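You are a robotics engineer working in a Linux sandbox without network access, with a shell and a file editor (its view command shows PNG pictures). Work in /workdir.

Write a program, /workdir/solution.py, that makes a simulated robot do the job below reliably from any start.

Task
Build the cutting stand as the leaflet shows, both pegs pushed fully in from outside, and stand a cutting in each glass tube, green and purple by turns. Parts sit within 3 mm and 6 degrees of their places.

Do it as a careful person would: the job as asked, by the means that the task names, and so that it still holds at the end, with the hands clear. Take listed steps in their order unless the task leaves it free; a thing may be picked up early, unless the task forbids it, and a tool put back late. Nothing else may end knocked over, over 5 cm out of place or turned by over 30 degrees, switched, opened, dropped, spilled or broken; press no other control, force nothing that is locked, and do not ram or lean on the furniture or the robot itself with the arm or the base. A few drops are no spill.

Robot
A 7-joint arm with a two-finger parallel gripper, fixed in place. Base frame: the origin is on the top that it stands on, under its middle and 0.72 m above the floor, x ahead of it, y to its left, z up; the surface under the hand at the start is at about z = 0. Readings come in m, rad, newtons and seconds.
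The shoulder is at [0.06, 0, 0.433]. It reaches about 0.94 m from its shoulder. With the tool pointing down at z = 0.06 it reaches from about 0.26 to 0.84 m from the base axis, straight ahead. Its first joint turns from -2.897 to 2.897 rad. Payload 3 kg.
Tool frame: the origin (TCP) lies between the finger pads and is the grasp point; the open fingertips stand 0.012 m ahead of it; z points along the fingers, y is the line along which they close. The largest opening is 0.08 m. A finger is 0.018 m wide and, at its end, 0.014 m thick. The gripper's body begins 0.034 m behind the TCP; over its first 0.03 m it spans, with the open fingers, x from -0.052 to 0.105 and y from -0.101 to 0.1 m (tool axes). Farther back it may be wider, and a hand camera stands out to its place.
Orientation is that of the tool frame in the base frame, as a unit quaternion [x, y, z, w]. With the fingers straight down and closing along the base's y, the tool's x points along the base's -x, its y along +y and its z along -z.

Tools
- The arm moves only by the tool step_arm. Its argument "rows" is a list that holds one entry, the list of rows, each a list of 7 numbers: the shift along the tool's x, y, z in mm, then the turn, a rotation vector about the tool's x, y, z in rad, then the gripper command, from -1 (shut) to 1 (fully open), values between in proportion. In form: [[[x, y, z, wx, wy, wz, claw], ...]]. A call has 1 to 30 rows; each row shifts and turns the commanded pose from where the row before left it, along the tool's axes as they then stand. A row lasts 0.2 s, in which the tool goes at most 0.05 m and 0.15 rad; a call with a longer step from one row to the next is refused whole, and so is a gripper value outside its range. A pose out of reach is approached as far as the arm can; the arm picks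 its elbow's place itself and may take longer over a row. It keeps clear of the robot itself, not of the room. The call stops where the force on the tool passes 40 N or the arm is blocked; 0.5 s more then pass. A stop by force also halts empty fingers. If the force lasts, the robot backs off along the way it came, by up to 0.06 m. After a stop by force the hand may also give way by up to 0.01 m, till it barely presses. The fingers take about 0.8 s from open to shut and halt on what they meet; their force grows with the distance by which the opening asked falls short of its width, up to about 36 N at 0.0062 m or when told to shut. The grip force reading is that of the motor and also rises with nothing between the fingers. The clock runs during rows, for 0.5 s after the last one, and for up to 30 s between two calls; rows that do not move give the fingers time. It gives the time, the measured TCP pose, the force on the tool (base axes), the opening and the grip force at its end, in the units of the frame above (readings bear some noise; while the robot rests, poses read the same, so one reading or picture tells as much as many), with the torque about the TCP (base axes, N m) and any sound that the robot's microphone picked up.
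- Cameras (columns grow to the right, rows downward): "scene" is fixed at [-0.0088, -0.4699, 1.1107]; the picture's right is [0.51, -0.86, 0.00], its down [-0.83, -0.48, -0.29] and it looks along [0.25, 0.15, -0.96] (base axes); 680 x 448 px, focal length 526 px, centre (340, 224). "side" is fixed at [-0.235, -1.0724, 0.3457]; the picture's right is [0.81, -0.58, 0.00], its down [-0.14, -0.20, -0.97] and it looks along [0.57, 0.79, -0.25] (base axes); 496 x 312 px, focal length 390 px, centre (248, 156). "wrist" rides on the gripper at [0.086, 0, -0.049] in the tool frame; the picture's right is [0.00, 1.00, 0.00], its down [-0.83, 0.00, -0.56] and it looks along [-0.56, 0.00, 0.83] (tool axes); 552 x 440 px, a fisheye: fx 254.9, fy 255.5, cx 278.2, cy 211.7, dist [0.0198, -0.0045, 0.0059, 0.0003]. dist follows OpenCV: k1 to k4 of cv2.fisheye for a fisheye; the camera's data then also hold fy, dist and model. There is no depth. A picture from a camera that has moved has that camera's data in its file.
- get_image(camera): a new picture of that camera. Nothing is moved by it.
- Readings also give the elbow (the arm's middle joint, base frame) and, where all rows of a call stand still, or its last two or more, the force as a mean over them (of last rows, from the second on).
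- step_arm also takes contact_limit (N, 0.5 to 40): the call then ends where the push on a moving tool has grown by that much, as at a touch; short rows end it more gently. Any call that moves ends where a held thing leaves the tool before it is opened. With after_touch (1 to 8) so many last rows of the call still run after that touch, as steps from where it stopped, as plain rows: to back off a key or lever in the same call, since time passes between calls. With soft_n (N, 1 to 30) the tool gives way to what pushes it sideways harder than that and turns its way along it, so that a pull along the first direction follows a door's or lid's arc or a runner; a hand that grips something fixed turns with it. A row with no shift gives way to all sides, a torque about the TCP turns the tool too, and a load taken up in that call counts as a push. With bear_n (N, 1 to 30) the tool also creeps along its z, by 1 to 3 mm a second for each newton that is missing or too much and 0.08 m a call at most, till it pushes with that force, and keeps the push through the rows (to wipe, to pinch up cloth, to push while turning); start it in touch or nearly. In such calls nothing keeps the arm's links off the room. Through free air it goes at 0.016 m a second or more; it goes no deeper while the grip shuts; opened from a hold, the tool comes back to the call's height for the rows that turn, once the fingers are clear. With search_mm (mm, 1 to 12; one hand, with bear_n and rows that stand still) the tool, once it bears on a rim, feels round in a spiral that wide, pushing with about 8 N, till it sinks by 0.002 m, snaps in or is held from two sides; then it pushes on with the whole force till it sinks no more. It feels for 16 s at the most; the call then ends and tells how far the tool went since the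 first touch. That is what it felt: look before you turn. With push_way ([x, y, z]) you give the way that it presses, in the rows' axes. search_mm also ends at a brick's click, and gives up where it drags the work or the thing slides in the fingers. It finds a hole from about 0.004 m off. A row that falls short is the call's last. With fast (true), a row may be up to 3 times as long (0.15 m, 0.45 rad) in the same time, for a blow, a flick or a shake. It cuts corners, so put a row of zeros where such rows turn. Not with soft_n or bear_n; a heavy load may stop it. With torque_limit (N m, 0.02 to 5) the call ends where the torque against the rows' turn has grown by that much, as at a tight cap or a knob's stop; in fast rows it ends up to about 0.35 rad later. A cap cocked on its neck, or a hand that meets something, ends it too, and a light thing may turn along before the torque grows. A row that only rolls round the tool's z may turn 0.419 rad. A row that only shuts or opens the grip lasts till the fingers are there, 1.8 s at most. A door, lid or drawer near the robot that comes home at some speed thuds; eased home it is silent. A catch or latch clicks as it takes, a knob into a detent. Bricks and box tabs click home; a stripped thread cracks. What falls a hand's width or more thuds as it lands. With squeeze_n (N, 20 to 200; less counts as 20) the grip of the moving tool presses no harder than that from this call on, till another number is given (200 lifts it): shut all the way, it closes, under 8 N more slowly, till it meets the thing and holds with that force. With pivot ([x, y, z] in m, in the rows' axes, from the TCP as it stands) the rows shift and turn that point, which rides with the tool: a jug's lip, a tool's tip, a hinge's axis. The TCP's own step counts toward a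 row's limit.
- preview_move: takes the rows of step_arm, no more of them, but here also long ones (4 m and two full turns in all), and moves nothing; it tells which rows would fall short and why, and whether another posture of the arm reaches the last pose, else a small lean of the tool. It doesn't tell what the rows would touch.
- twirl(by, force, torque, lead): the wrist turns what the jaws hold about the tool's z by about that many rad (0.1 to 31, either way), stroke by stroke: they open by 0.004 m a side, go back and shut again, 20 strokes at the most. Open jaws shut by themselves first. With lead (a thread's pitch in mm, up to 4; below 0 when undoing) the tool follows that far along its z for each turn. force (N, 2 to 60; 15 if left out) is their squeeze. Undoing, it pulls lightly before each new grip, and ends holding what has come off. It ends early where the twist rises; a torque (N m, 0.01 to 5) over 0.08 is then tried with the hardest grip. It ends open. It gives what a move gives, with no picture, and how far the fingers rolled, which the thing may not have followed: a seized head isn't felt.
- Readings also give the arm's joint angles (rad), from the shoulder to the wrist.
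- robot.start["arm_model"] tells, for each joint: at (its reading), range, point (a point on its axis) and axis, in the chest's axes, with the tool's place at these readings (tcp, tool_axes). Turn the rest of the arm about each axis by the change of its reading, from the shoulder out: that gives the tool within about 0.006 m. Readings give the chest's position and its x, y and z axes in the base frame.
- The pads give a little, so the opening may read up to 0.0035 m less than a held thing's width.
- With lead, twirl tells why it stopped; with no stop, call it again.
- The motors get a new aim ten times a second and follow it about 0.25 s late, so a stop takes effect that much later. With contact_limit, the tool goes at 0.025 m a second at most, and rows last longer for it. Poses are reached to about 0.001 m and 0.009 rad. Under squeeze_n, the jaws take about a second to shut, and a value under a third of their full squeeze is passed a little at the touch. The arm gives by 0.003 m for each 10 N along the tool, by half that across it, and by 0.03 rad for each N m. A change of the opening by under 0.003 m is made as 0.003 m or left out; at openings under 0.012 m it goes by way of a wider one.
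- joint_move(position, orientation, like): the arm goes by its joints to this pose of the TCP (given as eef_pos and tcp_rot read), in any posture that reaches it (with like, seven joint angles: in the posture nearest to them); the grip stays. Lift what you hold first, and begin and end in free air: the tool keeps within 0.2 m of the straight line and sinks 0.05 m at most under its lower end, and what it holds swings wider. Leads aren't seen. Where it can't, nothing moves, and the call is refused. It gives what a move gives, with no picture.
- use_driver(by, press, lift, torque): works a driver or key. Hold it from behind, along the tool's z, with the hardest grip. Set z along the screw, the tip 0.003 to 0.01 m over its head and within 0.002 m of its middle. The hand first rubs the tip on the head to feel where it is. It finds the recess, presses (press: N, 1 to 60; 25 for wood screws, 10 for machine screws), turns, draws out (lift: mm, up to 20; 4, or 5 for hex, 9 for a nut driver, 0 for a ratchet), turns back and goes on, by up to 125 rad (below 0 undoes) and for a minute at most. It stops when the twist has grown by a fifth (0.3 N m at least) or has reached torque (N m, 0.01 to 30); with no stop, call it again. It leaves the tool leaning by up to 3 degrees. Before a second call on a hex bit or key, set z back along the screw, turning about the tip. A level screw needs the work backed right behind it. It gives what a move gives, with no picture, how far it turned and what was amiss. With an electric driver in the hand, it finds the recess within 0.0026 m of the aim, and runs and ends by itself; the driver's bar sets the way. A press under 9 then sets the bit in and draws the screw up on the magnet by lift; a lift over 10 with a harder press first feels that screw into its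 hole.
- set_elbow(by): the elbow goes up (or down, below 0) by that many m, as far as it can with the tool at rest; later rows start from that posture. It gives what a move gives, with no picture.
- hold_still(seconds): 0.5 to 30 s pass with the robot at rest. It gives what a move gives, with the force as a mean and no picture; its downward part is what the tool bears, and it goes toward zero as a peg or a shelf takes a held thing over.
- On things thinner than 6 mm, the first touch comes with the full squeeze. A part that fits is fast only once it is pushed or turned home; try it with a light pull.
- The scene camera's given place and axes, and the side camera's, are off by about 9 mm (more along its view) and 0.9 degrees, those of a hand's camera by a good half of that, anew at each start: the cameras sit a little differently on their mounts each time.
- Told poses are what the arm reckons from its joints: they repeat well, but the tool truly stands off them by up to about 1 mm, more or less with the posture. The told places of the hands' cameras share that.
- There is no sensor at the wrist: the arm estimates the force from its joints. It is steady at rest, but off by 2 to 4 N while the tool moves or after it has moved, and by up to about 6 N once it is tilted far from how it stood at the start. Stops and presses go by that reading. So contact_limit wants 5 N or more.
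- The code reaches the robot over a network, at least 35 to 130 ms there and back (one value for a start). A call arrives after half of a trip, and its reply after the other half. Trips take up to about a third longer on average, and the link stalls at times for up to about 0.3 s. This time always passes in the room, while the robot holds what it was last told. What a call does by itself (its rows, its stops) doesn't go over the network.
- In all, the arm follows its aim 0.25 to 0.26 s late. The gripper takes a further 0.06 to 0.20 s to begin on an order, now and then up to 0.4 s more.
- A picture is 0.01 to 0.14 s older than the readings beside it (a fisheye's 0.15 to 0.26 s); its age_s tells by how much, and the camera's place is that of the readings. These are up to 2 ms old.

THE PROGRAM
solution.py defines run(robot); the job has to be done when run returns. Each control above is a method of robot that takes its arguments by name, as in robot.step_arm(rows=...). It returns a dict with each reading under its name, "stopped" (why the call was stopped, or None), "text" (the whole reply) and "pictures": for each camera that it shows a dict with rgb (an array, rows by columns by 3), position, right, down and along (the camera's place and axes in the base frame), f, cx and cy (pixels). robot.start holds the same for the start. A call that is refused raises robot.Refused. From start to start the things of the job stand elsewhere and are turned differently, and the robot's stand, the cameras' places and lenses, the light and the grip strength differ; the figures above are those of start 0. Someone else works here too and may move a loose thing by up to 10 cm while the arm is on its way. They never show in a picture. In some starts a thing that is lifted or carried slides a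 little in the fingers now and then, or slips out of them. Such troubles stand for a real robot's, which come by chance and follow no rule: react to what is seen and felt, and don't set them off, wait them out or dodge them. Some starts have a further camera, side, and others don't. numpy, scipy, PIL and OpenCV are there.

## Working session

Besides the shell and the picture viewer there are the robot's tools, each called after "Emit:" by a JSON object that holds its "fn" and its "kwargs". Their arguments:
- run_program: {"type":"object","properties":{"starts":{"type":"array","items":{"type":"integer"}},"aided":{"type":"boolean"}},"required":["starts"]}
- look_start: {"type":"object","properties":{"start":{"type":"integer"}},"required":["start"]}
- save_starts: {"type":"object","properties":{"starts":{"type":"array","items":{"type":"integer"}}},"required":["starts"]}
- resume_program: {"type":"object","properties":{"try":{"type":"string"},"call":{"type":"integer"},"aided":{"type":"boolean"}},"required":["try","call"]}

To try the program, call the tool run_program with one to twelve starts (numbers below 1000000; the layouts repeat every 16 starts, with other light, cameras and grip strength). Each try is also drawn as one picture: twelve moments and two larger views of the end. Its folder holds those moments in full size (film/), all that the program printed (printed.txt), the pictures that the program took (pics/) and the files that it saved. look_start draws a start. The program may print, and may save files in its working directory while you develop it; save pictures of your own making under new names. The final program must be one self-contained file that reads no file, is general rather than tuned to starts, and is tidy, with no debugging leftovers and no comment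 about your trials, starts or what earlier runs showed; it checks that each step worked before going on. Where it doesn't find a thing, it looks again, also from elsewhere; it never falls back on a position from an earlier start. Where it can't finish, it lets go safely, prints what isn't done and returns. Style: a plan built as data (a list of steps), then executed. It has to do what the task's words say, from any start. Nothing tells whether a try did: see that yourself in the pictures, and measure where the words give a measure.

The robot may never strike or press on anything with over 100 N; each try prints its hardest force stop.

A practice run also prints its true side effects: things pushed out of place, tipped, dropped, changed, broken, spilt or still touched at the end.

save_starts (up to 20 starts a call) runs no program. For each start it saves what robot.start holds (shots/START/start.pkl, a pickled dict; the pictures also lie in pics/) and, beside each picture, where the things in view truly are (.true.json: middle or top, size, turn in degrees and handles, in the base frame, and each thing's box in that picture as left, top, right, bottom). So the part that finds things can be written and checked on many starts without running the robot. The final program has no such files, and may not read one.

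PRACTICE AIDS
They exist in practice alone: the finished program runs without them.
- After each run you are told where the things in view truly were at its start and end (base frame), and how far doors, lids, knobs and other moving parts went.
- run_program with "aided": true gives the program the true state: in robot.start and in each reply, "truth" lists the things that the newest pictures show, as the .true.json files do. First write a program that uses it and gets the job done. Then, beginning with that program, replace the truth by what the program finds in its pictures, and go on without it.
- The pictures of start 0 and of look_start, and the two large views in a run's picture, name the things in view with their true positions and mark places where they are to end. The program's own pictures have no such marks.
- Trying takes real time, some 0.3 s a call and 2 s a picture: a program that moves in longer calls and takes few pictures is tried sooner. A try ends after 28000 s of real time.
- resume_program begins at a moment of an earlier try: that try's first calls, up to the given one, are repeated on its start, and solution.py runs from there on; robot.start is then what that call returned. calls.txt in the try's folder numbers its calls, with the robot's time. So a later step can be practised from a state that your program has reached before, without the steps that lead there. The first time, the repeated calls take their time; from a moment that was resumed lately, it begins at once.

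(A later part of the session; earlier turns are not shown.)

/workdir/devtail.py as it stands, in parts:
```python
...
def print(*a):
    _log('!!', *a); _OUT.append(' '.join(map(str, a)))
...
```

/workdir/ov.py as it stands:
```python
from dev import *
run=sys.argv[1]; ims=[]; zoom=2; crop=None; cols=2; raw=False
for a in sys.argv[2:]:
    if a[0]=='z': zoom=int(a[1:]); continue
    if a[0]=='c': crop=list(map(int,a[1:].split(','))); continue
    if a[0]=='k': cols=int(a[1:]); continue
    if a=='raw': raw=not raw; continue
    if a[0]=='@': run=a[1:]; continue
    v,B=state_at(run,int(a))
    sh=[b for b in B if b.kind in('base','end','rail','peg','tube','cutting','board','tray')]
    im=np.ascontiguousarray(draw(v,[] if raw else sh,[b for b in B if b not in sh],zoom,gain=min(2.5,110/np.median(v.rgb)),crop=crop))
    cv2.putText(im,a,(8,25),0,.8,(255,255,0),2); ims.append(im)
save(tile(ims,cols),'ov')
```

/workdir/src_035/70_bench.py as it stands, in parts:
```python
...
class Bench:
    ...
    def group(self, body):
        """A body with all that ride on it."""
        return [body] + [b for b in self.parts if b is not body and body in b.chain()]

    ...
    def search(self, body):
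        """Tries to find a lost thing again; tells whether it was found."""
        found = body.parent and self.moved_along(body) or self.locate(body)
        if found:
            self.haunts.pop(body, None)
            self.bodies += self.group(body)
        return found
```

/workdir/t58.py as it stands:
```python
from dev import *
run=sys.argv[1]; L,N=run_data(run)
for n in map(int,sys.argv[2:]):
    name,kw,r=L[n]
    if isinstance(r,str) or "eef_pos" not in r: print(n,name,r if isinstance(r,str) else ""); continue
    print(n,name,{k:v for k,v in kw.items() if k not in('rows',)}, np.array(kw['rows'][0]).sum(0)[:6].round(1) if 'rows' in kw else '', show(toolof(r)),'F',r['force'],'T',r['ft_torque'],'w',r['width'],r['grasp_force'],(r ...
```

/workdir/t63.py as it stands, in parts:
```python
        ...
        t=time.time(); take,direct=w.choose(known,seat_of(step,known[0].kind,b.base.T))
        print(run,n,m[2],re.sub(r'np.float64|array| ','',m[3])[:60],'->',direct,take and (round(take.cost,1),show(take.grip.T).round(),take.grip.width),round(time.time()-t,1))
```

Emit:
{"fn": "run_program", "kwargs": {"starts": [1043,2018,3014,4007,5002,6015,7011,8005,9000,10009,11004,12014]}}

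```text
start 1043: the program ran to its end; ended at 1222 s after 663 calls; force stops 0; side effects: none; picture: runs/035_start1043/film.png
truly, at the start (base frame, m): cutting stand base middle [0.35, 0.313, 0.011], turned 85.0 degrees; stand end middle [0.223, 0.087, 0.067], turned 91.0 degrees; cross peg middle [0.42, 0.088, 0.015], turned -60.0 degrees; stand end middle [0.303, 0.088, 0.067], turned 91.0 degrees; cross peg middle [0.375, 0.088, 0.015], turned -60.0 degrees; lower rail middle [0.309, -0.002, 0.02], turned -179.0 degrees; top rail middle [0.31, -0.089, 0.02], turned -179.0 degrees; glass tube middle [0.335, 0.54, 0.066], turned 90.0 degrees; mint cutting middle [0.212, 0.497, 0.011], turned 85.0 degrees; glass tube middle [0.335, 0.59, 0.066], turned 90.0 degrees; inch plant cutting middle [0.218, 0.692, 0.086], turned 94.0 degrees; glass tube middle [0.335, 0.64, 0.066], turned 90.0 degrees; mint cutting middle [0.194, 0.625, 0.05], turned -165.0 degrees; glass tube middle [0.335, 0.69, 0.066], turned 90.0 degrees; inch plant cutting middle [0.14, 0.829, 0.008], turned -63.0 degrees; glass tube middle [0.335, 0.74, 0.066], turned 90.0 degrees
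truly, at the end (base frame, m): cutting stand base middle [0.349, 0.298, 0.011], turned 85.0 degrees; stand end middle [0.338, 0.18, 0.063], turned 85.0 degrees; cross peg middle [0.338, 0.178, 0.106], turned -87.0 degrees; stand end middle [0.36, 0.415, 0.063], turned -95.0 degrees; cross peg middle [0.36, 0.417, 0.106], turned -92.0 degrees; lower rail middle [0.349, 0.297, 0.051], turned -95.0 degrees; top rail middle [0.349, 0.297, 0.093], turned -95.0 degrees; glass tube middle [0.352, 0.336, 0.075], turned -20.0 degrees; mint cutting middle [0.343, 0.293, 0.102], turned 160.0 degrees; glass tube middle [0.357, 0.377, 0.075], turned 70.0 degrees; inch plant cutting middle [0.348, 0.336, 0.104], turned 135.0 degrees; glass tube middle [0.345, 0.258, 0.075], turned -35.0 degrees; mint cutting middle [0.359, 0.373, 0.102], turned -16.0 degrees; glass tube middle [0.349, 0.297, 0.075], turned 25.0 degrees; inch plant cutting middle [0.348, 0.255, 0.102], turned -173.0 degrees; glass tube middle [0.342, 0.217, 0.075], turned 25.0 degrees
1 messages; last: The stand is built, with a cutting in each tube. real 1633

start 2018: the program ran to its end; ended at 1523 s after 839 calls; force stops 0; side effects: none; picture: runs/035_start2018/film.png
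truly, at the start (base frame, m): cutting stand base middle [0.241, -0.281, 0.011], turned -89.0 degrees; stand end middle [0.365, -0.058, 0.067], turned -88.0 degrees; cross peg middle [0.168, -0.065, 0.015], turned 122.0 degrees; stand end middle [0.285, -0.061, 0.067], turned -88.0 degrees; cross peg middle [0.213, -0.063, 0.015], turned 122.0 degrees; lower rail middle [0.277, 0.028, 0.02], turned 2.0 degrees; top rail middle [0.273, 0.115, 0.02], turned 2.0 degrees; glass tube middle [0.22, -0.56, 0.066], turned -93.0 degrees; mint cutting middle [0.308, -0.546, 0.013], turned 121.0 degrees; glass tube middle [0.217, -0.61, 0.066], turned -93.0 degrees; inch plant cutting middle [0.28, -0.743, 0.012], turned -5.0 degrees; glass tube middle [0.214, -0.66, 0.066], turned -93.0 degrees; mint cutting middle [0.334, -0.617, 0.086], turned -93.0 degrees; glass tube middle [0.211, -0.71, 0.066], turned -93.0 degrees; inch plant cutting middle [0.383, -0.792, 0.013], turned 152.0 degrees; glass tube middle [0.208, -0.76, 0.066], turned -93.0 degrees
truly, at the end (base frame, m): cutting stand base middle [0.262, -0.272, 0.011], turned -101.0 degrees; stand end middle [0.24, -0.388, 0.063], turned 79.0 degrees; cross peg middle [0.24, -0.39, 0.106], turned -100.0 degrees; stand end middle [0.284, -0.156, 0.063], turned -101.0 degrees; cross peg middle [0.285, -0.154, 0.106], turned 126.0 degrees; lower rail middle [0.262, -0.272, 0.051], turned -101.0 degrees; top rail middle [0.262, -0.272, 0.093], turned -101.0 degrees; glass tube middle [0.269, -0.232, 0.075], turned 170.0 degrees; mint cutting middle [0.277, -0.197, 0.102], turned -107.0 degrees; glass tube middle [0.247, -0.35, 0.075], turned -115.0 degrees; inch plant cutting middle [0.253, -0.307, 0.102], turned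 40.0 degrees; glass tube middle [0.261, -0.273, 0.075], turned 155.0 degrees; mint cutting middle [0.247, -0.346, 0.102], turned 77.0 degrees; glass tube middle [0.255, -0.311, 0.075], turned -100.0 degrees; inch plant cutting middle [0.267, -0.234, 0.102], turned -127.0 degrees; glass tube middle [0.278, -0.193, 0.075], turned 155.0 degrees
3 messages; last: purple cutting in tube 2: the purple cutting doesn't show on the stand | The stand is built, with a cutting in each tube. real 1963

start 3014: the program ran to its end; ended at 1516 s after 826 calls; force stops 0; side effects: cs cutting3 broken; picture: runs/035_start3014/film.png
truly, at the start (base frame, m): cutting stand base middle [0.314, 0.353, 0.011], turned 82.0 degrees; stand end middle [0.196, 0.102, 0.067], turned 94.0 degrees; cross peg middle [0.392, 0.113, 0.015], turned -57.0 degrees; stand end middle [0.275, 0.107, 0.067], turned 94.0 degrees; cross peg middle [0.347, 0.11, 0.015], turned -57.0 degrees; lower rail middle [0.286, 0.017, 0.02], turned -176.0 degrees; top rail middle [0.291, -0.07, 0.02], turned -176.0 degrees; glass tube middle [0.338, 0.603, 0.066], turned 91.0 degrees; mint cutting middle [0.192, 0.564, 0.013], turned 66.0 degrees; glass tube middle [0.337, 0.653, 0.066], turned 91.0 degrees; inch plant cutting middle [0.269, 0.783, 0.012], turned -165.0 degrees; glass tube middle [0.336, 0.703, 0.066], turned 91.0 degrees; mint cutting middle [0.071, 0.669, 0.013], turned -105.0 degrees; glass tube middle [0.335, 0.753, 0.066], turned 91.0 degrees; inch plant cutting middle [0.131, 0.83, 0.008], turned -52.0 degrees; glass tube middle [0.334, 0.803, 0.066], turned 91.0 degrees
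truly, at the end (base frame, m): cutting stand base middle [0.316, 0.376, 0.011], turned 82.0 degrees; stand end middle [0.299, 0.259, 0.063], turned 82.0 degrees; cross peg middle [0.298, 0.257, 0.106], turned -100.0 degrees; stand end middle [0.332, 0.493, 0.063], turned 82.0 degrees; cross peg middle [0.332, 0.495, 0.106], turned -84.0 degrees; lower rail middle [0.315, 0.376, 0.051], turned -98.0 degrees; top rail middle [0.315, 0.376, 0.093], turned -98.0 degrees; glass tube middle [0.32, 0.415, 0.075], turned 142.0 degrees; mint cutting middle [0.305, 0.3, 0.102], turned 89.0 degrees; glass tube middle [0.327, 0.455, 0.075], turned 67.0 degrees; inch plant cutting middle [0.315, 0.416, 0.107], turned 161.0 degrees; glass tube middle [0.316, 0.376, 0.075], turned -173.0 degrees; mint cutting middle [0.312, 0.376, 0.102], turned 172.0 degrees; glass tube middle [0.309, 0.336, 0.075], turned 127.0 degrees; inch plant cutting middle [0.309, 0.339, 0.102], turned 138.0 degrees; glass tube middle [0.304, 0.296, 0.075], turned 96.0 degrees
2 messages; last: purple cutting in tube 2: the purple cutting wasn't caught | The stand is built, with a cutting in each tube. real 1919

start 4007: the program ran to its end; ended at 1157 s after 657 calls; force stops 0; side effects: none; picture: runs/035_start4007/film.png
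truly, at the start (base frame, m): cutting stand base middle [0.346, 0.053, 0.011], turned -139.0 degrees; stand end middle [0.613, 0.14, 0.067], turned -137.0 degrees; cross peg middle [0.48, 0.286, 0.015], turned 72.0 degrees; stand end middle [0.559, 0.199, 0.067], turned -137.0 degrees; cross peg middle [0.511, 0.252, 0.015], turned 72.0 degrees; lower rail middle [0.621, 0.264, 0.02], turned -47.0 degrees; top rail middle [0.685, 0.323, 0.02], turned -47.0 degrees; glass tube middle [0.194, -0.12, 0.066], turned -135.0 degrees; mint cutting middle [0.36, -0.255, 0.013], turned -139.0 degrees; glass tube middle [0.158, -0.156, 0.066], turned -135.0 degrees; inch plant cutting middle [0.171, -0.309, 0.086], turned -135.0 degrees; glass tube middle [0.123, -0.191, 0.066], turned -135.0 degrees; mint cutting middle [0.305, -0.313, 0.013], turned 174.0 degrees; glass tube middle [0.088, -0.226, 0.066], turned -135.0 degrees; inch plant cutting middle [0.1, -0.327, 0.013], turned 129.0 degrees; glass tube middle [0.053, -0.262, 0.066], turned -135.0 degrees
truly, at the end (base frame, m): cutting stand base middle [0.353, 0.022, 0.011], turned -115.0 degrees; stand end middle [0.403, 0.128, 0.063], turned -115.0 degrees; cross peg middle [0.301, -0.087, 0.106], turned -115.0 degrees; stand end middle [0.302, -0.085, 0.063], turned -115.0 degrees; cross peg middle [0.404, 0.13, 0.106], turned -103.0 degrees; lower rail middle [0.352, 0.021, 0.051], turned 65.0 degrees; top rail middle [0.352, 0.021, 0.093], turned 64.0 degrees; glass tube middle [0.352, 0.021, 0.075], turned -114.0 degrees; mint cutting middle [0.317, -0.055, 0.104], turned -77.0 degrees; glass tube middle [0.318, -0.052, 0.075], turned -175.0 degrees; inch plant cutting middle [0.367, 0.056, 0.102],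 turned -85.0 degrees; glass tube middle [0.335, -0.015, 0.075], turned -146.0 degrees; mint cutting middle [0.354, 0.023, 0.102], turned 112.0 degrees; glass tube middle [0.387, 0.093, 0.075], turned 66.0 degrees; inch plant cutting middle [0.334, -0.019, 0.102], turned 147.0 degrees; glass tube middle [0.37, 0.057, 0.075], turned 4.0 degrees
2 messages; last: purple cutting in tube 4: no free way for the arm | The stand is built, with a cutting in each tube. real 1579

start 5002: the program ran to its end; ended at 1131 s after 638 calls; force stops 0; side effects: none; picture: runs/035_start5002/film.png
truly, at the start (base frame, m): cutting stand base middle [0.4, -0.342, 0.011], turned 4.0 degrees; stand end middle [0.195, -0.185, 0.067], turned 0.0 degrees; cross peg middle [0.194, -0.382, 0.015], turned -150.0 degrees; stand end middle [0.195, -0.265, 0.067], turned 0.0 degrees; cross peg middle [0.194, -0.337, 0.015], turned -150.0 degrees; lower rail middle [0.105, -0.27, 0.02], turned 90.0 degrees; top rail middle [0.018, -0.27, 0.02], turned 90.0 degrees; glass tube middle [0.654, -0.341, 0.066], turned 2.0 degrees; mint cutting middle [0.609, -0.167, 0.013], turned -121.0 degrees; glass tube middle [0.704, -0.339, 0.066], turned 2.0 degrees; inch plant cutting middle [0.79, -0.116, 0.01], turned -73.0 degrees; glass tube middle [0.754, -0.337, 0.066], turned 2.0 degrees; mint cutting middle [0.699, -0.222, 0.086], turned 2.0 degrees; glass tube middle [0.804, -0.335, 0.066], turned 2.0 degrees; inch plant cutting middle [0.886, -0.23, 0.013], turned -45.0 degrees; glass tube middle [0.854, -0.333, 0.066], turned 2.0 degrees
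truly, at the end (base frame, m): cutting stand base middle [0.395, -0.342, 0.011], turned 4.0 degrees; stand end middle [0.277, -0.35, 0.063], turned 4.0 degrees; cross peg middle [0.275, -0.351, 0.106], turned -176.0 degrees; stand end middle [0.513, -0.334, 0.063], turned 4.0 degrees; cross peg middle [0.515, -0.334, 0.106], turned -171.0 degrees; lower rail middle [0.395, -0.342, 0.051], turned -176.0 degrees; top rail middle [0.395, -0.342, 0.093], turned -176.0 degrees; glass tube middle [0.474, -0.337, 0.075], turned 171.0 degrees; mint cutting middle [0.312, -0.349, 0.102], turned 25.0 degrees; glass tube middle [0.434, -0.34, 0.075], turned -71.0 degrees; inch plant cutting middle [0.436, -0.337, 0.102], turned 72.0 degrees; glass tube middle [0.395, -0.342, 0.075], turned 65.0 degrees; mint cutting middle [0.476, -0.335, 0.102], turned 41.0 degrees; glass tube middle [0.355, -0.345, 0.075], turned 50.0 degrees; inch plant cutting middle [0.351, -0.342, 0.102], turned 23.0 degrees; glass tube middle [0.315, -0.347, 0.075], turned 50.0 degrees
2 messages; last: green cutting in tube 5: the green cutting isn't where it was | The stand is built, with a cutting in each tube. real 1532

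start 6015: the program ran to its end; ended at 1435 s after 788 calls; force stops 0; side effects: none; picture: runs/035_start6015/film.png
truly, at the start (base frame, m): cutting stand base middle [0.213, -0.324, 0.011], turned -74.0 degrees; stand end middle [0.353, -0.068, 0.067], turned -91.0 degrees; cross peg middle [0.156, -0.064, 0.015], turned 119.0 degrees; stand end middle [0.273, -0.067, 0.067], turned -91.0 degrees; cross peg middle [0.201, -0.065, 0.015], turned 119.0 degrees; lower rail middle [0.269, 0.023, 0.02], turned -1.0 degrees; top rail middle [0.269, 0.11, 0.02], turned -1.0 degrees; glass tube middle [0.215, -0.54, 0.066], turned -90.0 degrees; mint cutting middle [0.37, -0.472, 0.013], turned 176.0 degrees; glass tube middle [0.215, -0.59, 0.066], turned -90.0 degrees; inch plant cutting middle [0.332, -0.689, 0.086], turned -90.0 degrees; glass tube middle [0.215, -0.64, 0.066], turned -90.0 degrees; mint cutting middle [0.462, -0.597, 0.014], turned 11.0 degrees; glass tube middle [0.215, -0.69, 0.066], turned -90.0 degrees; inch plant cutting middle [0.394, -0.772, 0.012], turned -85.0 degrees; glass tube middle [0.215, -0.74, 0.066], turned -90.0 degrees
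truly, at the end (base frame, m): cutting stand base middle [0.24, -0.271, 0.011], turned -112.0 degrees; stand end middle [0.197, -0.381, 0.063], turned 69.0 degrees; cross peg middle [0.196, -0.384, 0.106], turned -112.0 degrees; stand end middle [0.284, -0.162, 0.063], turned -111.0 degrees; cross peg middle [0.285, -0.159, 0.106], turned 67.0 degrees; lower rail middle [0.241, -0.272, 0.051], turned -112.0 degrees; top rail middle [0.241, -0.272, 0.093], turned -112.0 degrees; glass tube middle [0.226, -0.308, 0.075], turned 99.0 degrees; mint cutting middle [0.268, -0.196, 0.102], turned -140.0 degrees; glass tube middle [0.27, -0.197, 0.075], turned 155.0 degrees; inch plant cutting middle [0.224, -0.306, 0.102], turned -142.0 degrees; glass tube middle [0.255, -0.234, 0.075], turned -80.0 degrees; mint cutting middle [0.212, -0.342, 0.102], turned -125.0 degrees; glass tube middle [0.24, -0.273, 0.075], turned -57.0 degrees; inch plant cutting middle [0.257, -0.233, 0.102], turned 128.0 degrees; glass tube middle [0.211, -0.345, 0.075], turned -94.0 degrees
2 messages; last: purple cutting in tube 4: the purple cutting wasn't caught | The stand is built, with a cutting in each tube. real 1910

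start 7011: the program ran to its end; ended at 1254 s after 692 calls; force stops 0; side effects: none; picture: runs/035_start7011/film.png
truly, at the start (base frame, m): cutting stand base middle [0.35, 0.313, 0.011], turned 85.0 degrees; stand end middle [0.223, 0.087, 0.067], turned 91.0 degrees; cross peg middle [0.42, 0.088, 0.015], turned -60.0 degrees; stand end middle [0.303, 0.088, 0.067], turned 91.0 degrees; cross peg middle [0.375, 0.088, 0.015], turned -60.0 degrees; lower rail middle [0.309, -0.002, 0.02], turned -179.0 degrees; top rail middle [0.31, -0.089, 0.02], turned -179.0 degrees; glass tube middle [0.335, 0.54, 0.066], turned 90.0 degrees; mint cutting middle [0.212, 0.497, 0.011], turned 85.0 degrees; glass tube middle [0.335, 0.59, 0.066], turned 90.0 degrees; inch plant cutting middle [0.218, 0.692, 0.086], turned 94.0 degrees; glass tube middle [0.335, 0.64, 0.066], turned 90.0 degrees; mint cutting middle [0.194, 0.625, 0.05], turned -165.0 degrees; glass tube middle [0.335, 0.69, 0.066], turned 90.0 degrees; inch plant cutting middle [0.14, 0.829, 0.008], turned -63.0 degrees; glass tube middle [0.335, 0.74, 0.066], turned 90.0 degrees
truly, at the end (base frame, m): cutting stand base middle [0.349, 0.312, 0.011], turned 85.0 degrees; stand end middle [0.338, 0.194, 0.063], turned 84.0 degrees; cross peg middle [0.338, 0.192, 0.106], turned -83.0 degrees; stand end middle [0.361, 0.429, 0.063], turned 84.0 degrees; cross peg middle [0.361, 0.432, 0.106], turned -67.0 degrees; lower rail middle [0.35, 0.311, 0.051], turned -96.0 degrees; top rail middle [0.35, 0.311, 0.093], turned -96.0 degrees; glass tube middle [0.345, 0.271, 0.075], turned 24.0 degrees; mint cutting middle [0.346, 0.313, 0.102], turned 133.0 degrees; glass tube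 middle [0.357, 0.391, 0.075], turned 78.0 degrees; inch plant cutting middle [0.35, 0.355, 0.102], turned 126.0 degrees; glass tube middle [0.349, 0.312, 0.075], turned 144.0 degrees; mint cutting middle [0.358, 0.399, 0.102], turned 46.0 degrees; glass tube middle [0.354, 0.352, 0.075], turned 10.0 degrees; inch plant cutting middle [0.352, 0.269, 0.102], turned -146.0 degrees; glass tube middle [0.342, 0.231, 0.075], turned -36.0 degrees
1 messages; last: The stand is built, with a cutting in each tube. real 1653

start 8005: the program ran to its end; ended at 1020 s after 573 calls; force stops 0; side effects: none; picture: runs/035_start8005/film.png
truly, at the start (base frame, m): cutting stand base middle [0.409, -0.316, 0.011], turned -1.0 degrees; stand end middle [0.187, -0.194, 0.067], turned 1.0 degrees; cross peg middle [0.189, -0.391, 0.015], turned -150.0 degrees; stand end middle [0.188, -0.274, 0.067], turned 1.0 degrees; cross peg middle [0.188, -0.346, 0.015], turned -150.0 degrees; lower rail middle [0.098, -0.281, 0.02], turned 91.0 degrees; top rail middle [0.011, -0.282, 0.02], turned 91.0 degrees; glass tube middle [0.64, -0.335, 0.066], turned 0.0 degrees; mint cutting middle [0.59, -0.231, 0.014], turned 22.0 degrees; glass tube middle [0.69, -0.335, 0.066], turned 0.0 degrees; inch plant cutting middle [0.789, -0.218, 0.086], turned 0.0 degrees; glass tube middle [0.74, -0.335, 0.066], turned 0.0 degrees; mint cutting middle [0.639, -0.135, 0.014], turned -106.0 degrees; glass tube middle [0.79, -0.335, 0.066], turned 0.0 degrees; inch plant cutting middle [0.839, -0.218, 0.086], turned 0.0 degrees; glass tube middle [0.84, -0.335, 0.066], turned 0.0 degrees
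truly, at the end (base frame, m): cutting stand base middle [0.411, -0.315, 0.011], turned -2.0 degrees; stand end middle [0.293, -0.312, 0.063], turned -2.0 degrees; cross peg middle [0.29, -0.312, 0.106], turned 180.0 degrees; stand end middle [0.529, -0.319, 0.063], turned -2.0 degrees; cross peg middle [0.532, -0.319, 0.106], turned 2.0 degrees; lower rail middle [0.411, -0.316, 0.051], turned 178.0 degrees; top rail middle [0.411, -0.316, 0.093], turned 178.0 degrees; glass tube middle [0.411, -0.316, 0.075], turned -122.0 degrees; mint cutting middle [0.491, -0.315, 0.102], turned 66.0 degrees; glass tube middle [0.491, -0.319, 0.075], turned -76.0 degrees; inch plant cutting middle [0.452, -0.313, 0.102], turned 61.0 degrees; glass tube middle [0.451, -0.317, 0.075], turned -17.0 degrees; mint cutting middle [0.333, -0.313, 0.102], turned 171.0 degrees; glass tube middle [0.37, -0.315, 0.075], turned 112.0 degrees; inch plant cutting middle [0.374, -0.314, 0.102], turned 36.0 degrees; glass tube middle [0.33, -0.314, 0.075], turned 73.0 degrees
1 messages; last: The stand is built, with a cutting in each tube. real 1493

start 9000: the program ran to its end; ended at 1346 s after 762 calls; force stops 0; side effects: none; picture: runs/035_start9000/film.png
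truly, at the start (base frame, m): cutting stand base middle [0.22, -0.108, 0.011], turned -103.0 degrees; stand end middle [0.352, 0.122, 0.067], turned -86.0 degrees; stand end middle [0.272, 0.117, 0.067], turned -86.0 degrees; cross peg middle [0.201, 0.113, 0.015], turned 123.0 degrees; lower rail middle [0.262, 0.206, 0.02], turned 4.0 degrees; top rail middle [0.256, 0.293, 0.02], turned 4.0 degrees; glass tube middle [0.215, -0.34, 0.066], turned -90.0 degrees; mint cutting middle [0.315, -0.283, 0.01], turned -68.0 degrees; glass tube middle [0.215, -0.39, 0.066], turned -90.0 degrees; inch plant cutting middle [0.332, -0.489, 0.086], turned -90.0 degrees; glass tube middle [0.215, -0.44, 0.066], turned -90.0 degrees; mint cutting middle [0.448, -0.414, 0.014], turned 142.0 degrees; glass tube middle [0.215, -0.49, 0.066], turned -90.0 degrees; inch plant cutting middle [0.363, -0.581, 0.013], turned 107.0 degrees; glass tube middle [0.215, -0.54, 0.066], turned -90.0 degrees; mint cutting middle [0.463, -0.346, 0.059], turned -1.0 degrees
truly, at the end (base frame, m): cutting stand base middle [0.313, -0.088, 0.011], turned -98.0 degrees; stand end middle [0.298, -0.205, 0.063], turned -97.0 degrees; cross peg middle [0.298, -0.208, 0.106], turned 102.0 degrees; stand end middle [0.328, 0.029, 0.063], turned -97.0 degrees; cross peg middle [0.328, 0.031, 0.106], turned 81.0 degrees; lower rail middle [0.313, -0.088, 0.051], turned -97.0 degrees; top rail middle [0.313, -0.089, 0.093], turned 83.0 degrees; glass tube middle [0.323, -0.009, 0.075], turned 22.0 degrees; mint cutting middle [0.32, -0.01, 0.102], turned -103.0 degrees; glass tube middle [0.317, -0.049, 0.075], turned -67.0 degrees; inch plant cutting middle [0.303, -0.128, 0.102], turned 46.0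 degrees; glass tube middle [0.303, -0.167, 0.075], turned 82.0 degrees; mint cutting middle [0.311, -0.091, 0.102], turned -128.0 degrees; glass tube middle [0.313, -0.088, 0.075], turned -7.0 degrees; inch plant cutting middle [0.315, -0.053, 0.102], turned -129.0 degrees; glass tube middle [0.307, -0.127, 0.075], turned 112.0 degrees
1 messages; last: The stand is built, with a cutting in each tube. real 1806

start 10009: the program ran to its end; ended at 1081 s after 595 calls; force stops 0; side effects: none; picture: runs/035_start10009/film.png
truly, at the start (base frame, m): cutting stand base middle [0.339, 0.368, 0.011], turned 106.0 degrees; stand end middle [0.2, 0.138, 0.067], turned 94.0 degrees; cross peg middle [0.396, 0.149, 0.015], turned -57.0 degrees; stand end middle [0.279, 0.143, 0.067], turned 94.0 degrees; cross peg middle [0.351, 0.147, 0.015], turned -57.0 degrees; lower rail middle [0.29, 0.054, 0.02], turned -176.0 degrees; top rail middle [0.296, -0.033, 0.02], turned -176.0 degrees; glass tube middle [0.335, 0.59, 0.066], turned 90.0 degrees; mint cutting middle [0.22, 0.553, 0.011], turned 76.0 degrees; glass tube middle [0.335, 0.64, 0.066], turned 90.0 degrees; inch plant cutting middle [0.221, 0.738, 0.086], turned 91.0 degrees; glass tube middle [0.335, 0.69, 0.066], turned 90.0 degrees; mint cutting middle [0.132, 0.661, 0.013], turned 131.0 degrees; glass tube middle [0.335, 0.74, 0.066], turned 90.0 degrees; inch plant cutting middle [0.267, 0.789, 0.039], turned -163.0 degrees; glass tube middle [0.335, 0.79, 0.066], turned 90.0 degrees
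truly, at the end (base frame, m): cutting stand base middle [0.34, 0.36, 0.011], turned 106.0 degrees; stand end middle [0.373, 0.246, 0.063], turned 106.0 degrees; cross peg middle [0.374, 0.244, 0.106], turned -74.0 degrees; stand end middle [0.307, 0.473, 0.063], turned 106.0 degrees; cross peg middle [0.307, 0.476, 0.106], turned -81.0 degrees; lower rail middle [0.34, 0.36, 0.051], turned -74.0 degrees; top rail middle [0.34, 0.36, 0.093], turned -74.0 degrees; glass tube middle [0.329, 0.398, 0.075], turned -148.0 degrees; mint cutting middle [0.361, 0.287, 0.102], turned 111.0 degrees; glass tube middle [0.351, 0.32, 0.075], turned 31.0 degrees; inch plant cutting middle [0.325, 0.398, 0.102], turned 130.0 degrees; glass tube middle [0.318, 0.437, 0.075], turned -88.0 degrees; mint cutting middle [0.339, 0.362, 0.102], turned -171.0 degrees; glass tube middle [0.34, 0.36, 0.075], turned -13.0 degrees; inch plant cutting middle [0.35, 0.324, 0.102], turned 113.0 degrees; glass tube middle [0.362, 0.283, 0.075], turned 151.0 degrees
1 messages; last: The stand is built, with a cutting in each tube. real 1473

start 11004: the program ran to its end; ended at 1269 s after 711 calls; force stops 0; side effects: none; picture: runs/035_start11004/film.png
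truly, at the start (base frame, m): cutting stand base middle [0.328, 0.378, 0.011], turned 76.0 degrees; stand end middle [0.218, 0.131, 0.067], turned 85.0 degrees; cross peg middle [0.414, 0.115, 0.015], turned -65.0 degrees; stand end middle [0.297, 0.125, 0.067], turned 85.0 degrees; cross peg middle [0.369, 0.118, 0.015], turned -65.0 degrees; lower rail middle [0.295, 0.035, 0.02], turned 175.0 degrees; top rail middle [0.288, -0.052, 0.02], turned 175.0 degrees; glass tube middle [0.335, 0.59, 0.066], turned 90.0 degrees; mint cutting middle [0.129, 0.464, 0.009], turned 137.0 degrees; glass tube middle [0.335, 0.64, 0.066], turned 90.0 degrees; inch plant cutting middle [0.143, 0.684, 0.027], turned 169.0 degrees; glass tube middle [0.335, 0.69, 0.066], turned 90.0 degrees; mint cutting middle [0.132, 0.669, 0.013], turned 129.0 degrees; glass tube middle [0.335, 0.74, 0.066], turned 90.0 degrees; inch plant cutting middle [0.178, 0.84, 0.013], turned -50.0 degrees; glass tube middle [0.335, 0.79, 0.066], turned 90.0 degrees
truly, at the end (base frame, m): cutting stand base middle [0.348, 0.331, 0.011], turned 77.0 degrees; stand end middle [0.321, 0.216, 0.063], turned 77.0 degrees; cross peg middle [0.32, 0.214, 0.106], turned -99.0 degrees; stand end middle [0.375, 0.446, 0.063], turned 77.0 degrees; cross peg middle [0.376, 0.448, 0.106], turned 71.0 degrees; lower rail middle [0.348, 0.331, 0.051], turned -103.0 degrees; top rail middle [0.349, 0.331, 0.093], turned -103.0 degrees; glass tube middle [0.357, 0.37, 0.075], turned -169.0 degrees; mint cutting middle [0.324, 0.251, 0.102], turned 87.0 degrees; glass tube middle [0.348, 0.331, 0.075], turned -43.0 degrees; inch plant cutting middle [0.342, 0.289, 0.102], turned 74.0 degrees; glass tube middle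 [0.367, 0.409, 0.075], turned -155.0 degrees; mint cutting middle [0.367, 0.406, 0.102], turned -87.0 degrees; glass tube middle [0.339, 0.291, 0.075], turned 65.0 degrees; inch plant cutting middle [0.362, 0.369, 0.102], turned -141.0 degrees; glass tube middle [0.329, 0.253, 0.075], turned -74.0 degrees
2 messages; last: green cutting in tube 1: the green cutting doesn't go in | The stand is built, with a cutting in each tube. real 1789

start 12014: the program ran to its end; ended at 1328 s after 739 calls; force stops 0; side effects: none; picture: runs/035_start12014/film.png
truly, at the start (base frame, m): cutting stand base middle [0.337, 0.39, 0.011], turned 65.0 degrees; stand end middle [0.227, 0.131, 0.067], turned 85.0 degrees; cross peg middle [0.423, 0.112, 0.015], turned -66.0 degrees; stand end middle [0.306, 0.124, 0.067], turned 85.0 degrees; cross peg middle [0.378, 0.116, 0.015], turned -66.0 degrees; lower rail middle [0.303, 0.034, 0.02], turned 175.0 degrees; top rail middle [0.295, -0.053, 0.02], turned 175.0 degrees; glass tube middle [0.335, 0.59, 0.066], turned 90.0 degrees; mint cutting middle [0.213, 0.55, 0.013], turned 81.0 degrees; glass tube middle [0.335, 0.64, 0.066], turned 90.0 degrees; inch plant cutting middle [0.218, 0.739, 0.086], turned 90.0 degrees; glass tube middle [0.335, 0.69, 0.066], turned 90.0 degrees; mint cutting middle [0.218, 0.64, 0.086], turned 90.0 degrees; glass tube middle [0.335, 0.74, 0.066], turned 90.0 degrees; inch plant cutting middle [0.05, 0.758, 0.008], turned -125.0 degrees; glass tube middle [0.335, 0.79, 0.066], turned 90.0 degrees
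truly, at the end (base frame, m): cutting stand base middle [0.33, 0.376, 0.011], turned 66.0 degrees; stand end middle [0.282, 0.268, 0.063], turned 66.0 degrees; cross peg middle [0.281, 0.266, 0.106], turned -85.0 degrees; stand end middle [0.379, 0.483, 0.063], turned 66.0 degrees; cross peg middle [0.38, 0.485, 0.106], turned 65.0 degrees; lower rail middle [0.331, 0.376, 0.051], turned -114.0 degrees; top rail middle [0.331, 0.376, 0.093], turned -114.0 degrees; glass tube middle [0.364, 0.448, 0.075], turned -159.0 degrees; mint cutting middle [0.301, 0.302, 0.102], turned 94.0 degrees; glass tube middle [0.347, 0.412, 0.075], turned -173.0 degrees; inch plant cutting middle [0.347, 0.407, 0.102], turned -149.0 degrees; glass tube middle [0.331, 0.376, 0.075], turned 64.0 degrees; mint cutting middle [0.359, 0.448, 0.102], turned 116.0 degrees; glass tube middle [0.314, 0.339, 0.075], turned 66.0 degrees; inch plant cutting middle [0.317, 0.342, 0.116], turned 164.0 degrees; glass tube middle [0.298, 0.304, 0.075], turned -93.0 degrees
3 messages; last: purple cutting in tube 4: the purple cutting doesn't show on the stand | The stand is built, with a cutting in each tube. real 1823
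```

```bash
cd /workdir; sed -n '/=== step green cutting in tube 1/,/=== step board back/p' runs/035_start3014/log.txt | grep -v ' stand 0\|land\|sight\|before\|inside\|gate' | sed 's/np.float64//g' | cut -c1-140
```

```text
[373] === step green cutting in tube 1 t 618.5 cpu 76
[373] take green cutting True ((3.4), array([ -3.84,   3.42, 112.04, 180.  ,  60.  , 138.24]))
[380] recognise green cutting Match(share=(1.0), count=33) [ 1.06 -0.71 -0.93 -0.61 -0.78 -2.81]
[380] take green cutting True ((2.6), array([  -4.6 ,   -2.3 ,  112.04, -180.  ,   60.  , -153.43]))
[386] recognise green cutting Match(share=(1.0), count=25) [-1.02  0.79  0.18  1.12  0.9   7.21]
[389] width 0.0038 squeeze 12.0 off [ 0.44  0.26 -0.46 -0.2  -0.2   0.09]
[395]     held 1.0 37 [-2.65  0.37 -0.57  0.93  1.54  0.71]
[398]     held 0.97 39 [-1.46  1.2   0.07  6.55  0.41  3.69]
[400]     held 0.9 39 [-2.63  1.33 -0.1   9.34 -0.13  5.41]
[410] === step purple cutting in tube 2 t 685.8 cpu 81
[410] take purple cutting False None
[417] recognise purple cutting Match(share=(0.9565217391304348), count=46) [ 0.63 -0.28  1.01 -0.48 -0.6  -5.37]
[417] take purple cutting False ((14.7), array([  -9.09,    8.79,  113.37, -178.09,  -60.88,  -45.73]))
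[423] recognise purple cutting Match(share=(0.9565217391304348), count=46) [ 0.14  0.4  -0.25  0.32 -0.19 -1.49]
  [426] STOP row 3: the held thing left the tool; the commanded pose is now the measured one F=[-0.8, -0.4, 1.3]
[426] width 0.0022 squeeze 40.6 off [ 0.16 -0.14  0.3   0.11 -0.11 -0.05]
!! purple cutting in tube 2: the purple cutting wasn't caught
[427] === step green cutting in tube 3 t 718.2 cpu 86
[441] search purple cutting True [183.53 889.66   2.19  80.35  60.83 -50.7 ]
[441] take green cutting False ((2.5), array([ -4.45,   1.4 ,  38.04, 137.94, -83.49,  22.92]))
[449] recognise green cutting Match(share=(1.0), count=46) [ 0.17 -0.52 -0.72 -0.3   0.41  0.32]
[449] take green cutting False ((2.4), array([ -4.86,   1.89,  36.62,  10.6 , -81.18, 149.11]))
[453] recognise green cutting Match(share=(1.0), count=45) [-0.49  0.08  0.15  0.03  0.17  0.02]
[456] width 0.0036 squeeze 10.7 off [-0.4   0.09  0.34  0.16  0.01 -0.07]
[462]     held 0.98 42 [ 1.96 -0.48 -0.31 -2.92 -5.57 -2.16]
[478] search green cutting True [559.14 334.91   2.81  73.71  73.3  -70.79]
[478] take green cutting True ((4.7), array([  -9.73,    4.31,  115.22, -180.  ,   60.  ,  156.09]))
[484] recognise green cutting Match(share=(1.0), count=46) [ 0.28 -1.01  0.69 -1.03 -0.24  7.34]
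[484] take green cutting True ((4.5), array([ -9.11,   5.5 , 115.22, 180.  ,  60.  , 148.9 ]))
[488] recognise green cutting Match(share=(1.0), count=46) [-0.08  0.28  0.    0.12  0.02 -0.01]
[491] width 0.0036 squeeze 6.8 off [-0.25 -0.35 -0.03  0.06  0.17  0.03]
[497]     held 0.97 38 [-0.15 -1.57  0.19 -6.35 -0.65 -3.3 ]
[500]     held 0.95 38 [ 1.7  -1.87  1.47 -8.54 -1.85 -4.85]
[502]     held 0.95 38 [-0.75 -1.82 -0.2  -5.88 -3.35 -2.98]
[513] === step purple cutting in tube 4 t 881.3 cpu 101
[513] take purple cutting False None
[520] recognise purple cutting Match(share=(0.9565217391304348), count=46) [ 0.18 -0.25  0.54 -0.15  0.31 -0.06]
[520] take purple cutting False None
[520] loosen Sweep True [178.85 157.59   7.5   -0.   -87.55 -40.02]
[524] sweep False [-0.14  0.03  0.23  0.17 -0.19 -0.27] [-0.1  0.1  1.8]
[525] swept [ 0.4   0.73 -1.1  -0.02 -0.03 -0.2 ] [-0.3  1.   3.2]
[540] search purple cutting True [176.47 884.38   2.89  86.08   5.68 -37.81]
[540] take purple cutting False ((11.0), array([  1.76,  11.1 , 116.8 , 178.33,  50.62,  79.56]))
[547] recognise purple cutting Match(share=(1.0), count=43) [ -0.31  -2.02   0.78  -1.35  -0.28 -35.57]
[547] take purple cutting False ((12.4), array([ -4.72,   8.26, 116.62, 172.01, -59.39, -53.97]))
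[551] recognise purple cutting Match(share=(0.9772727272727273), count=44) [  0.23   0.41   0.24   0.43  -0.35 -20.24]
[554] width 0.0036 squeeze 6.5 off [-0.71 -0.71 -0.07 -0.35  0.14  0.01]
[560]     held 0.91 22 [ -2.4   -2.06   2.02 -15.91  -0.14   5.73]
[577] search purple cutting True [578.31 348.11   1.95  82.99  44.03 -40.66]
[577] take purple cutting True ((3.9), array([  -5.72,    5.79,  113.77, -180.  ,   60.  ,  134.66]))
[583] recognise purple cutting Match(share=(0.9565217391304348), count=46) [  0.13   0.22   0.14   0.37  -0.04 -18.34]
[583] take purple cutting True ((4.3), array([ -9.47,   4.86, 115.22, 180.  ,  60.  , 152.82]))
[586] recognise purple cutting Match(share=(0.9782608695652174), count=46) [ 0.31  0.05  0.09 -0.01 -0.13 -0.39]
  [589] STOP row 3: the held thing left the tool; the commanded pose is now the measured one F=[-1.6, -1.1, 1.8]
[589] width 0.0029 squeeze 3.8 off [ 0.07 -0.45 -0.57 -0.21 -0.06  0.2 ]
[595]     held 0.92 38 [  0.59  -2.42   1.61 -12.87  -1.22  -7.42]
[598]     held 0.97 38 [  1.01  -2.61   1.98 -13.43  -1.93  -7.77]
[600]     held 0.87 38 [  0.26  -2.53   1.75 -12.81  -1.41  -7.26]
[610] === step green cutting in tube 5 t 1102.2 cpu 166
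[610] take green cutting False ((6.5), array([   6.83,   -0.08,  115.66, -149.14,   80.4 ,   28.17]))
[617] recognise green cutting Match(share=(1.0), count=46) [-0.39 -0.28  0.46 -0.18 -0.08 -6.12]
[617] take green cutting False ((6.9), array([   6.93,    0.58,  115.88, -146.79,   81.01,   36.16]))
[622] recognise green cutting Match(share=(1.0), count=46) [ 0.04 -0.29 -0.07 -0.05  0.02  0.54]
[625] width 0.0036 squeeze 12.7 off [-0.33  0.25 -0.41  0.17  0.07  0.05]
[632]     held 1.0 33 [ -2.55  -2.53   0.47 -15.95  -1.76  -6.83]
[648] search green cutting True [609.74 269.85   2.56 -78.78 -63.77  95.97]
[648] take green cutting True ((3.5), array([  7.32,  -3.58, 113.77, 180.  ,  60.  , -26.05]))
[655] recognise green cutting Match(share=(0.9782608695652174), count=46) [-0.13 -0.45  0.31 -0.03  0.01 -8.88]
[655] take green cutting True ((3.4), array([  7.78,  -2.39, 113.77, 180.  ,  60.  , -17.08]))
[659] recognise green cutting Match(share=(1.0), count=46) [ 0.37  0.12  0.23  0.14 -0.21  0.43]
[662] width 0.0036 squeeze 11.1 off [ 0.81  0.2   0.03  0.03  0.17 -0.05]
[668]     held 1.0 39 [-2.96 -1.26 -1.5  -8.91  0.8  -5.02]
[671]     held 1.0 39 [-2.63 -1.14 -1.32 -6.5   0.66 -3.22]
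[673]     held 0.95 39 [-4.3   0.39 -1.88  1.46 -0.44  0.79]
[684] === step purple cutting in tube 2 t 1238.6 cpu 177
[684] take purple cutting False None
[690] recognise purple cutting Match(share=(0.9772727272727273), count=44) [-0.39  0.92 -0.62  0.42 -0.12 12.57]
[690] take purple cutting False None
[690] loosen Sweep True [   1.89   55.88   10.5     0.    -88.77 -169.65]
  [694] STOP row 8 touch F=[-0.2, -0.6, 1.1]
[694] sweep True [-0.15 -0.   -0.79 -0.03  0.15 -0.02] [-0.2 -0.6  1.1]
[695] swept [-1.46  1.15 -1.34 -0.15 -0.08 -0.04] [2.8 0.8 5.4]
[710] search purple cutting True [274.93 702.69  10.26 -86.03 -64.03   6.19]
[710] take purple cutting False ((14.1), array([  9.67,  -4.04,  29.62, 105.51,  85.33, -96.99]))
[716] recognise purple cutting Match(share=(0.8809523809523809), count=42) [-0.37  0.77  0.17  0.24  0.48 -1.34]
[716] take purple cutting False ((14.5), array([  9.89,  -3.76,  30.43, 124.16,  86.83, -76.5 ]))
[720] recognise purple cutting Match(share=(0.9743589743589743), count=39) [ 0.37 -0.71  0.21 -0.58 -0.31 -4.04]
[723] width 0.0034 squeeze 6.9 off [ 0.2  -0.16  0.11 -0.01  0.14 -0.  ]
[729]     held 1.0 44 [-0.54  0.06  0.46  1.69  2.8   3.97]
[745] search purple cutting True [566.3  319.43   1.93 -78.7  -64.94  98.92]
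[745] take purple cutting True ((10.0), array([   8.05,   -6.96,  115.22, -180.  ,   60.  ,  -40.88]))
[751] recognise purple cutting Match(share=(1.0), count=46) [-0.01  0.06  0.75  0.13 -0.07 -2.9 ]
[751] take purple cutting True ((10.1), array([  8.39,  -6.54, 115.22, 180.  ,  60.  , -37.94]))
[756] recognise purple cutting Match(share=(1.0), count=46) [-0.03 -0.33 -0.46 -0.2  -0.03 -0.6 ]
[759] width 0.0034 squeeze 6.6 off [-0.12  0.1  -0.75 -0.03  0.07  0.17]
[765]     held 0.97 39 [ 0.59 -1.06  1.23 -5.54 -0.48 -3.27]
[768]     held 0.95 38 [-0.13 -0.42  0.87 -2.59  0.2  -1.46]
[770]     held 0.87 39 [ 0.99 -1.17  1.82 -5.83 -1.31 -3.5 ]
[784] === step board back in its place t 1436.6 cpu 196
[791] === step green cutting in tube 1 t 1445.9 cpu 198
[797] === step purple cutting in tube 2 t 1455.2 cpu 200
[803] === step green cutting in tube 3 t 1467.7 cpu 202
[809] === step purple cutting in tube 4 t 1481.2 cpu 204
[819] === step green cutting in tube 5 t 1503.8 cpu 207
!! The stand is built, with a cutting in each tube.
```

```bash
cd /workdir && ./py t58.py 035_start3014 424 425 426 427 428 | cut -c1-330; python - <<'E'
import re,glob
rows=[]
for f in sorted(glob.glob('runs/0[23]*_start*/log.txt')):
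    L=open(f).read().split('\n'); take=''
    for i,l in enumerate(L):
        if '] take ' in l: take=l
        m=re.search(r'\[(\d+)\] width ([\d.]+) squeeze ([\d.]+)',l)
        if m and 'cutting' in take and float(m.group(2))<0.02:
            w,s=float(m.group(2)),float(m.group(3)); rows.append((w,s))
            if s>14 or w<0.003 or w>0.0045: print(f[5:19],m.group(1),w,s,re.sub(r'np.float64|array|\s+',' ',take)[:110],'|',L[i+1][:60] if '!!' in L[i+1] else '', 'left' if 'left' in L[i-1] else '')
import numpy as np
r=np.array(rows); print(len(r),np.percentile(r[:,1],[5,50,90,99]))
E
grep -l broken runs/0*/printed.txt; ./py ov.py 035_start3014 z1 k2 raw 417 423 434 2>&1 | tail -3
```

```text
424 step_arm {'contact_limit': 10} [-0.2  0.3 55.1 -0.  -0.   0. ] [ 111.5   800.5    27.8   161.16   22.79 -140.4 ] F [-0.8, 0.2, 1.4] T [-0.01, -0.01, 0.2] w 0.0094 0.0 
425 step_arm {'contact_limit': 10} [ 0. -0.  5. -0. -0.  0.] [ 111.8   803.3    23.5   161.23   22.65 -140.36] F [-0.9, -0.4, 1.3] T [0.06, -0.12, 0.23] w 0.0094 0.1 
426 step_arm {'squeeze_n': 200} [0. 0. 0. 0. 0. 0.] [ 111.9   803.3    23.4   161.31   22.86 -140.38] F [-0.8, -0.4, 1.3] T [0.06, -0.12, 0.23] w 0.0022 40.6 stopped in row 3: the held thi
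427 step_arm {} [0. 0. 0. 0. 0. 0.] [ 111.9   803.3    23.3   161.31   22.86 -140.38] F [-0.9, -0.4, 1.0] T [0.09, -0.11, 0.23] w 0.0101 0.1 
428 step_arm {'contact_limit': 10} [  0.  -0. -60.  -0.  -0.   0.] [ 107.7   774.8    76.    161.16   22.79 -140.4 ] F [-1.5, -0.1, 1.3] T [-0.04, 0.02, -0.04] w 0.0101 0.0 
024_start5/log 407 0.0038 14.8 [400] take green cutting True 2.0 [ -3.74 -3.53 112.04 -180. 60. -136.59] |  
028_start15/lo 638 0.0027 1.1 [631] take purple cutting False ( (15.3),  ([ 11.9 , -1.18, 37.31, 137.88, 83.18, -47.21])) | !! purple cutting in tube 4: the purple cutting wasn't caugh 
028_start15/lo 728 0.002 0.0 [722] take purple cutting False ( (8.2),  ([ -1.93, 9.7 , 16.21, 29.24, -79.8 , 73.43])) | !! purple cutting in tube 4: the purple cutting wasn't caugh 
028_start6/log 781 0.0021 0.0 [775] take purple cutting True ( (18.8),  ([ -10.6 , 0.92, 93.22, -180. , 60. , 175.06])) | !! purple cutting in tube 4: the purple cutting wasn't caugh 
031_start37/lo 503 0.0046 6.0 [496] take purple cutting True ( (4.3),  ([ -3.43, -3.83, 112.04, 180. , -60. , 48.12])) |  
035_start12014 468 0.0046 6.5 [461] take purple cutting True ( (5.0),  ([ -4.82, -1.78, 112.04, -180. , 60. , -159.74])) |  
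035_start3014/ 426 0.0022 40.6 [417] take purple cutting False ( (14.7),  ([ -9.09, 8.79, 113.37, -178.09, -60.88, -45.73])) | !! purple cutting in tube 2: the purple cutting wasn't caugh left
035_start3014/ 589 0.0029 3.8 [583] take purple cutting True ( (4.3),  ([ -9.47, 4.86, 115.22, 180. , 60. , 152.82])) |  left
035_start6015/ 593 0.0022 0.0 [585] take purple cutting False ( (15.3),  ([ 0.72, 11.82, 35.23, -150.09, -84.65, -123.09])) | !! purple cutting in tube 4: the purple cutting wasn't caugh 
282 [ 5.005  8.2   11.08  13.376]
```

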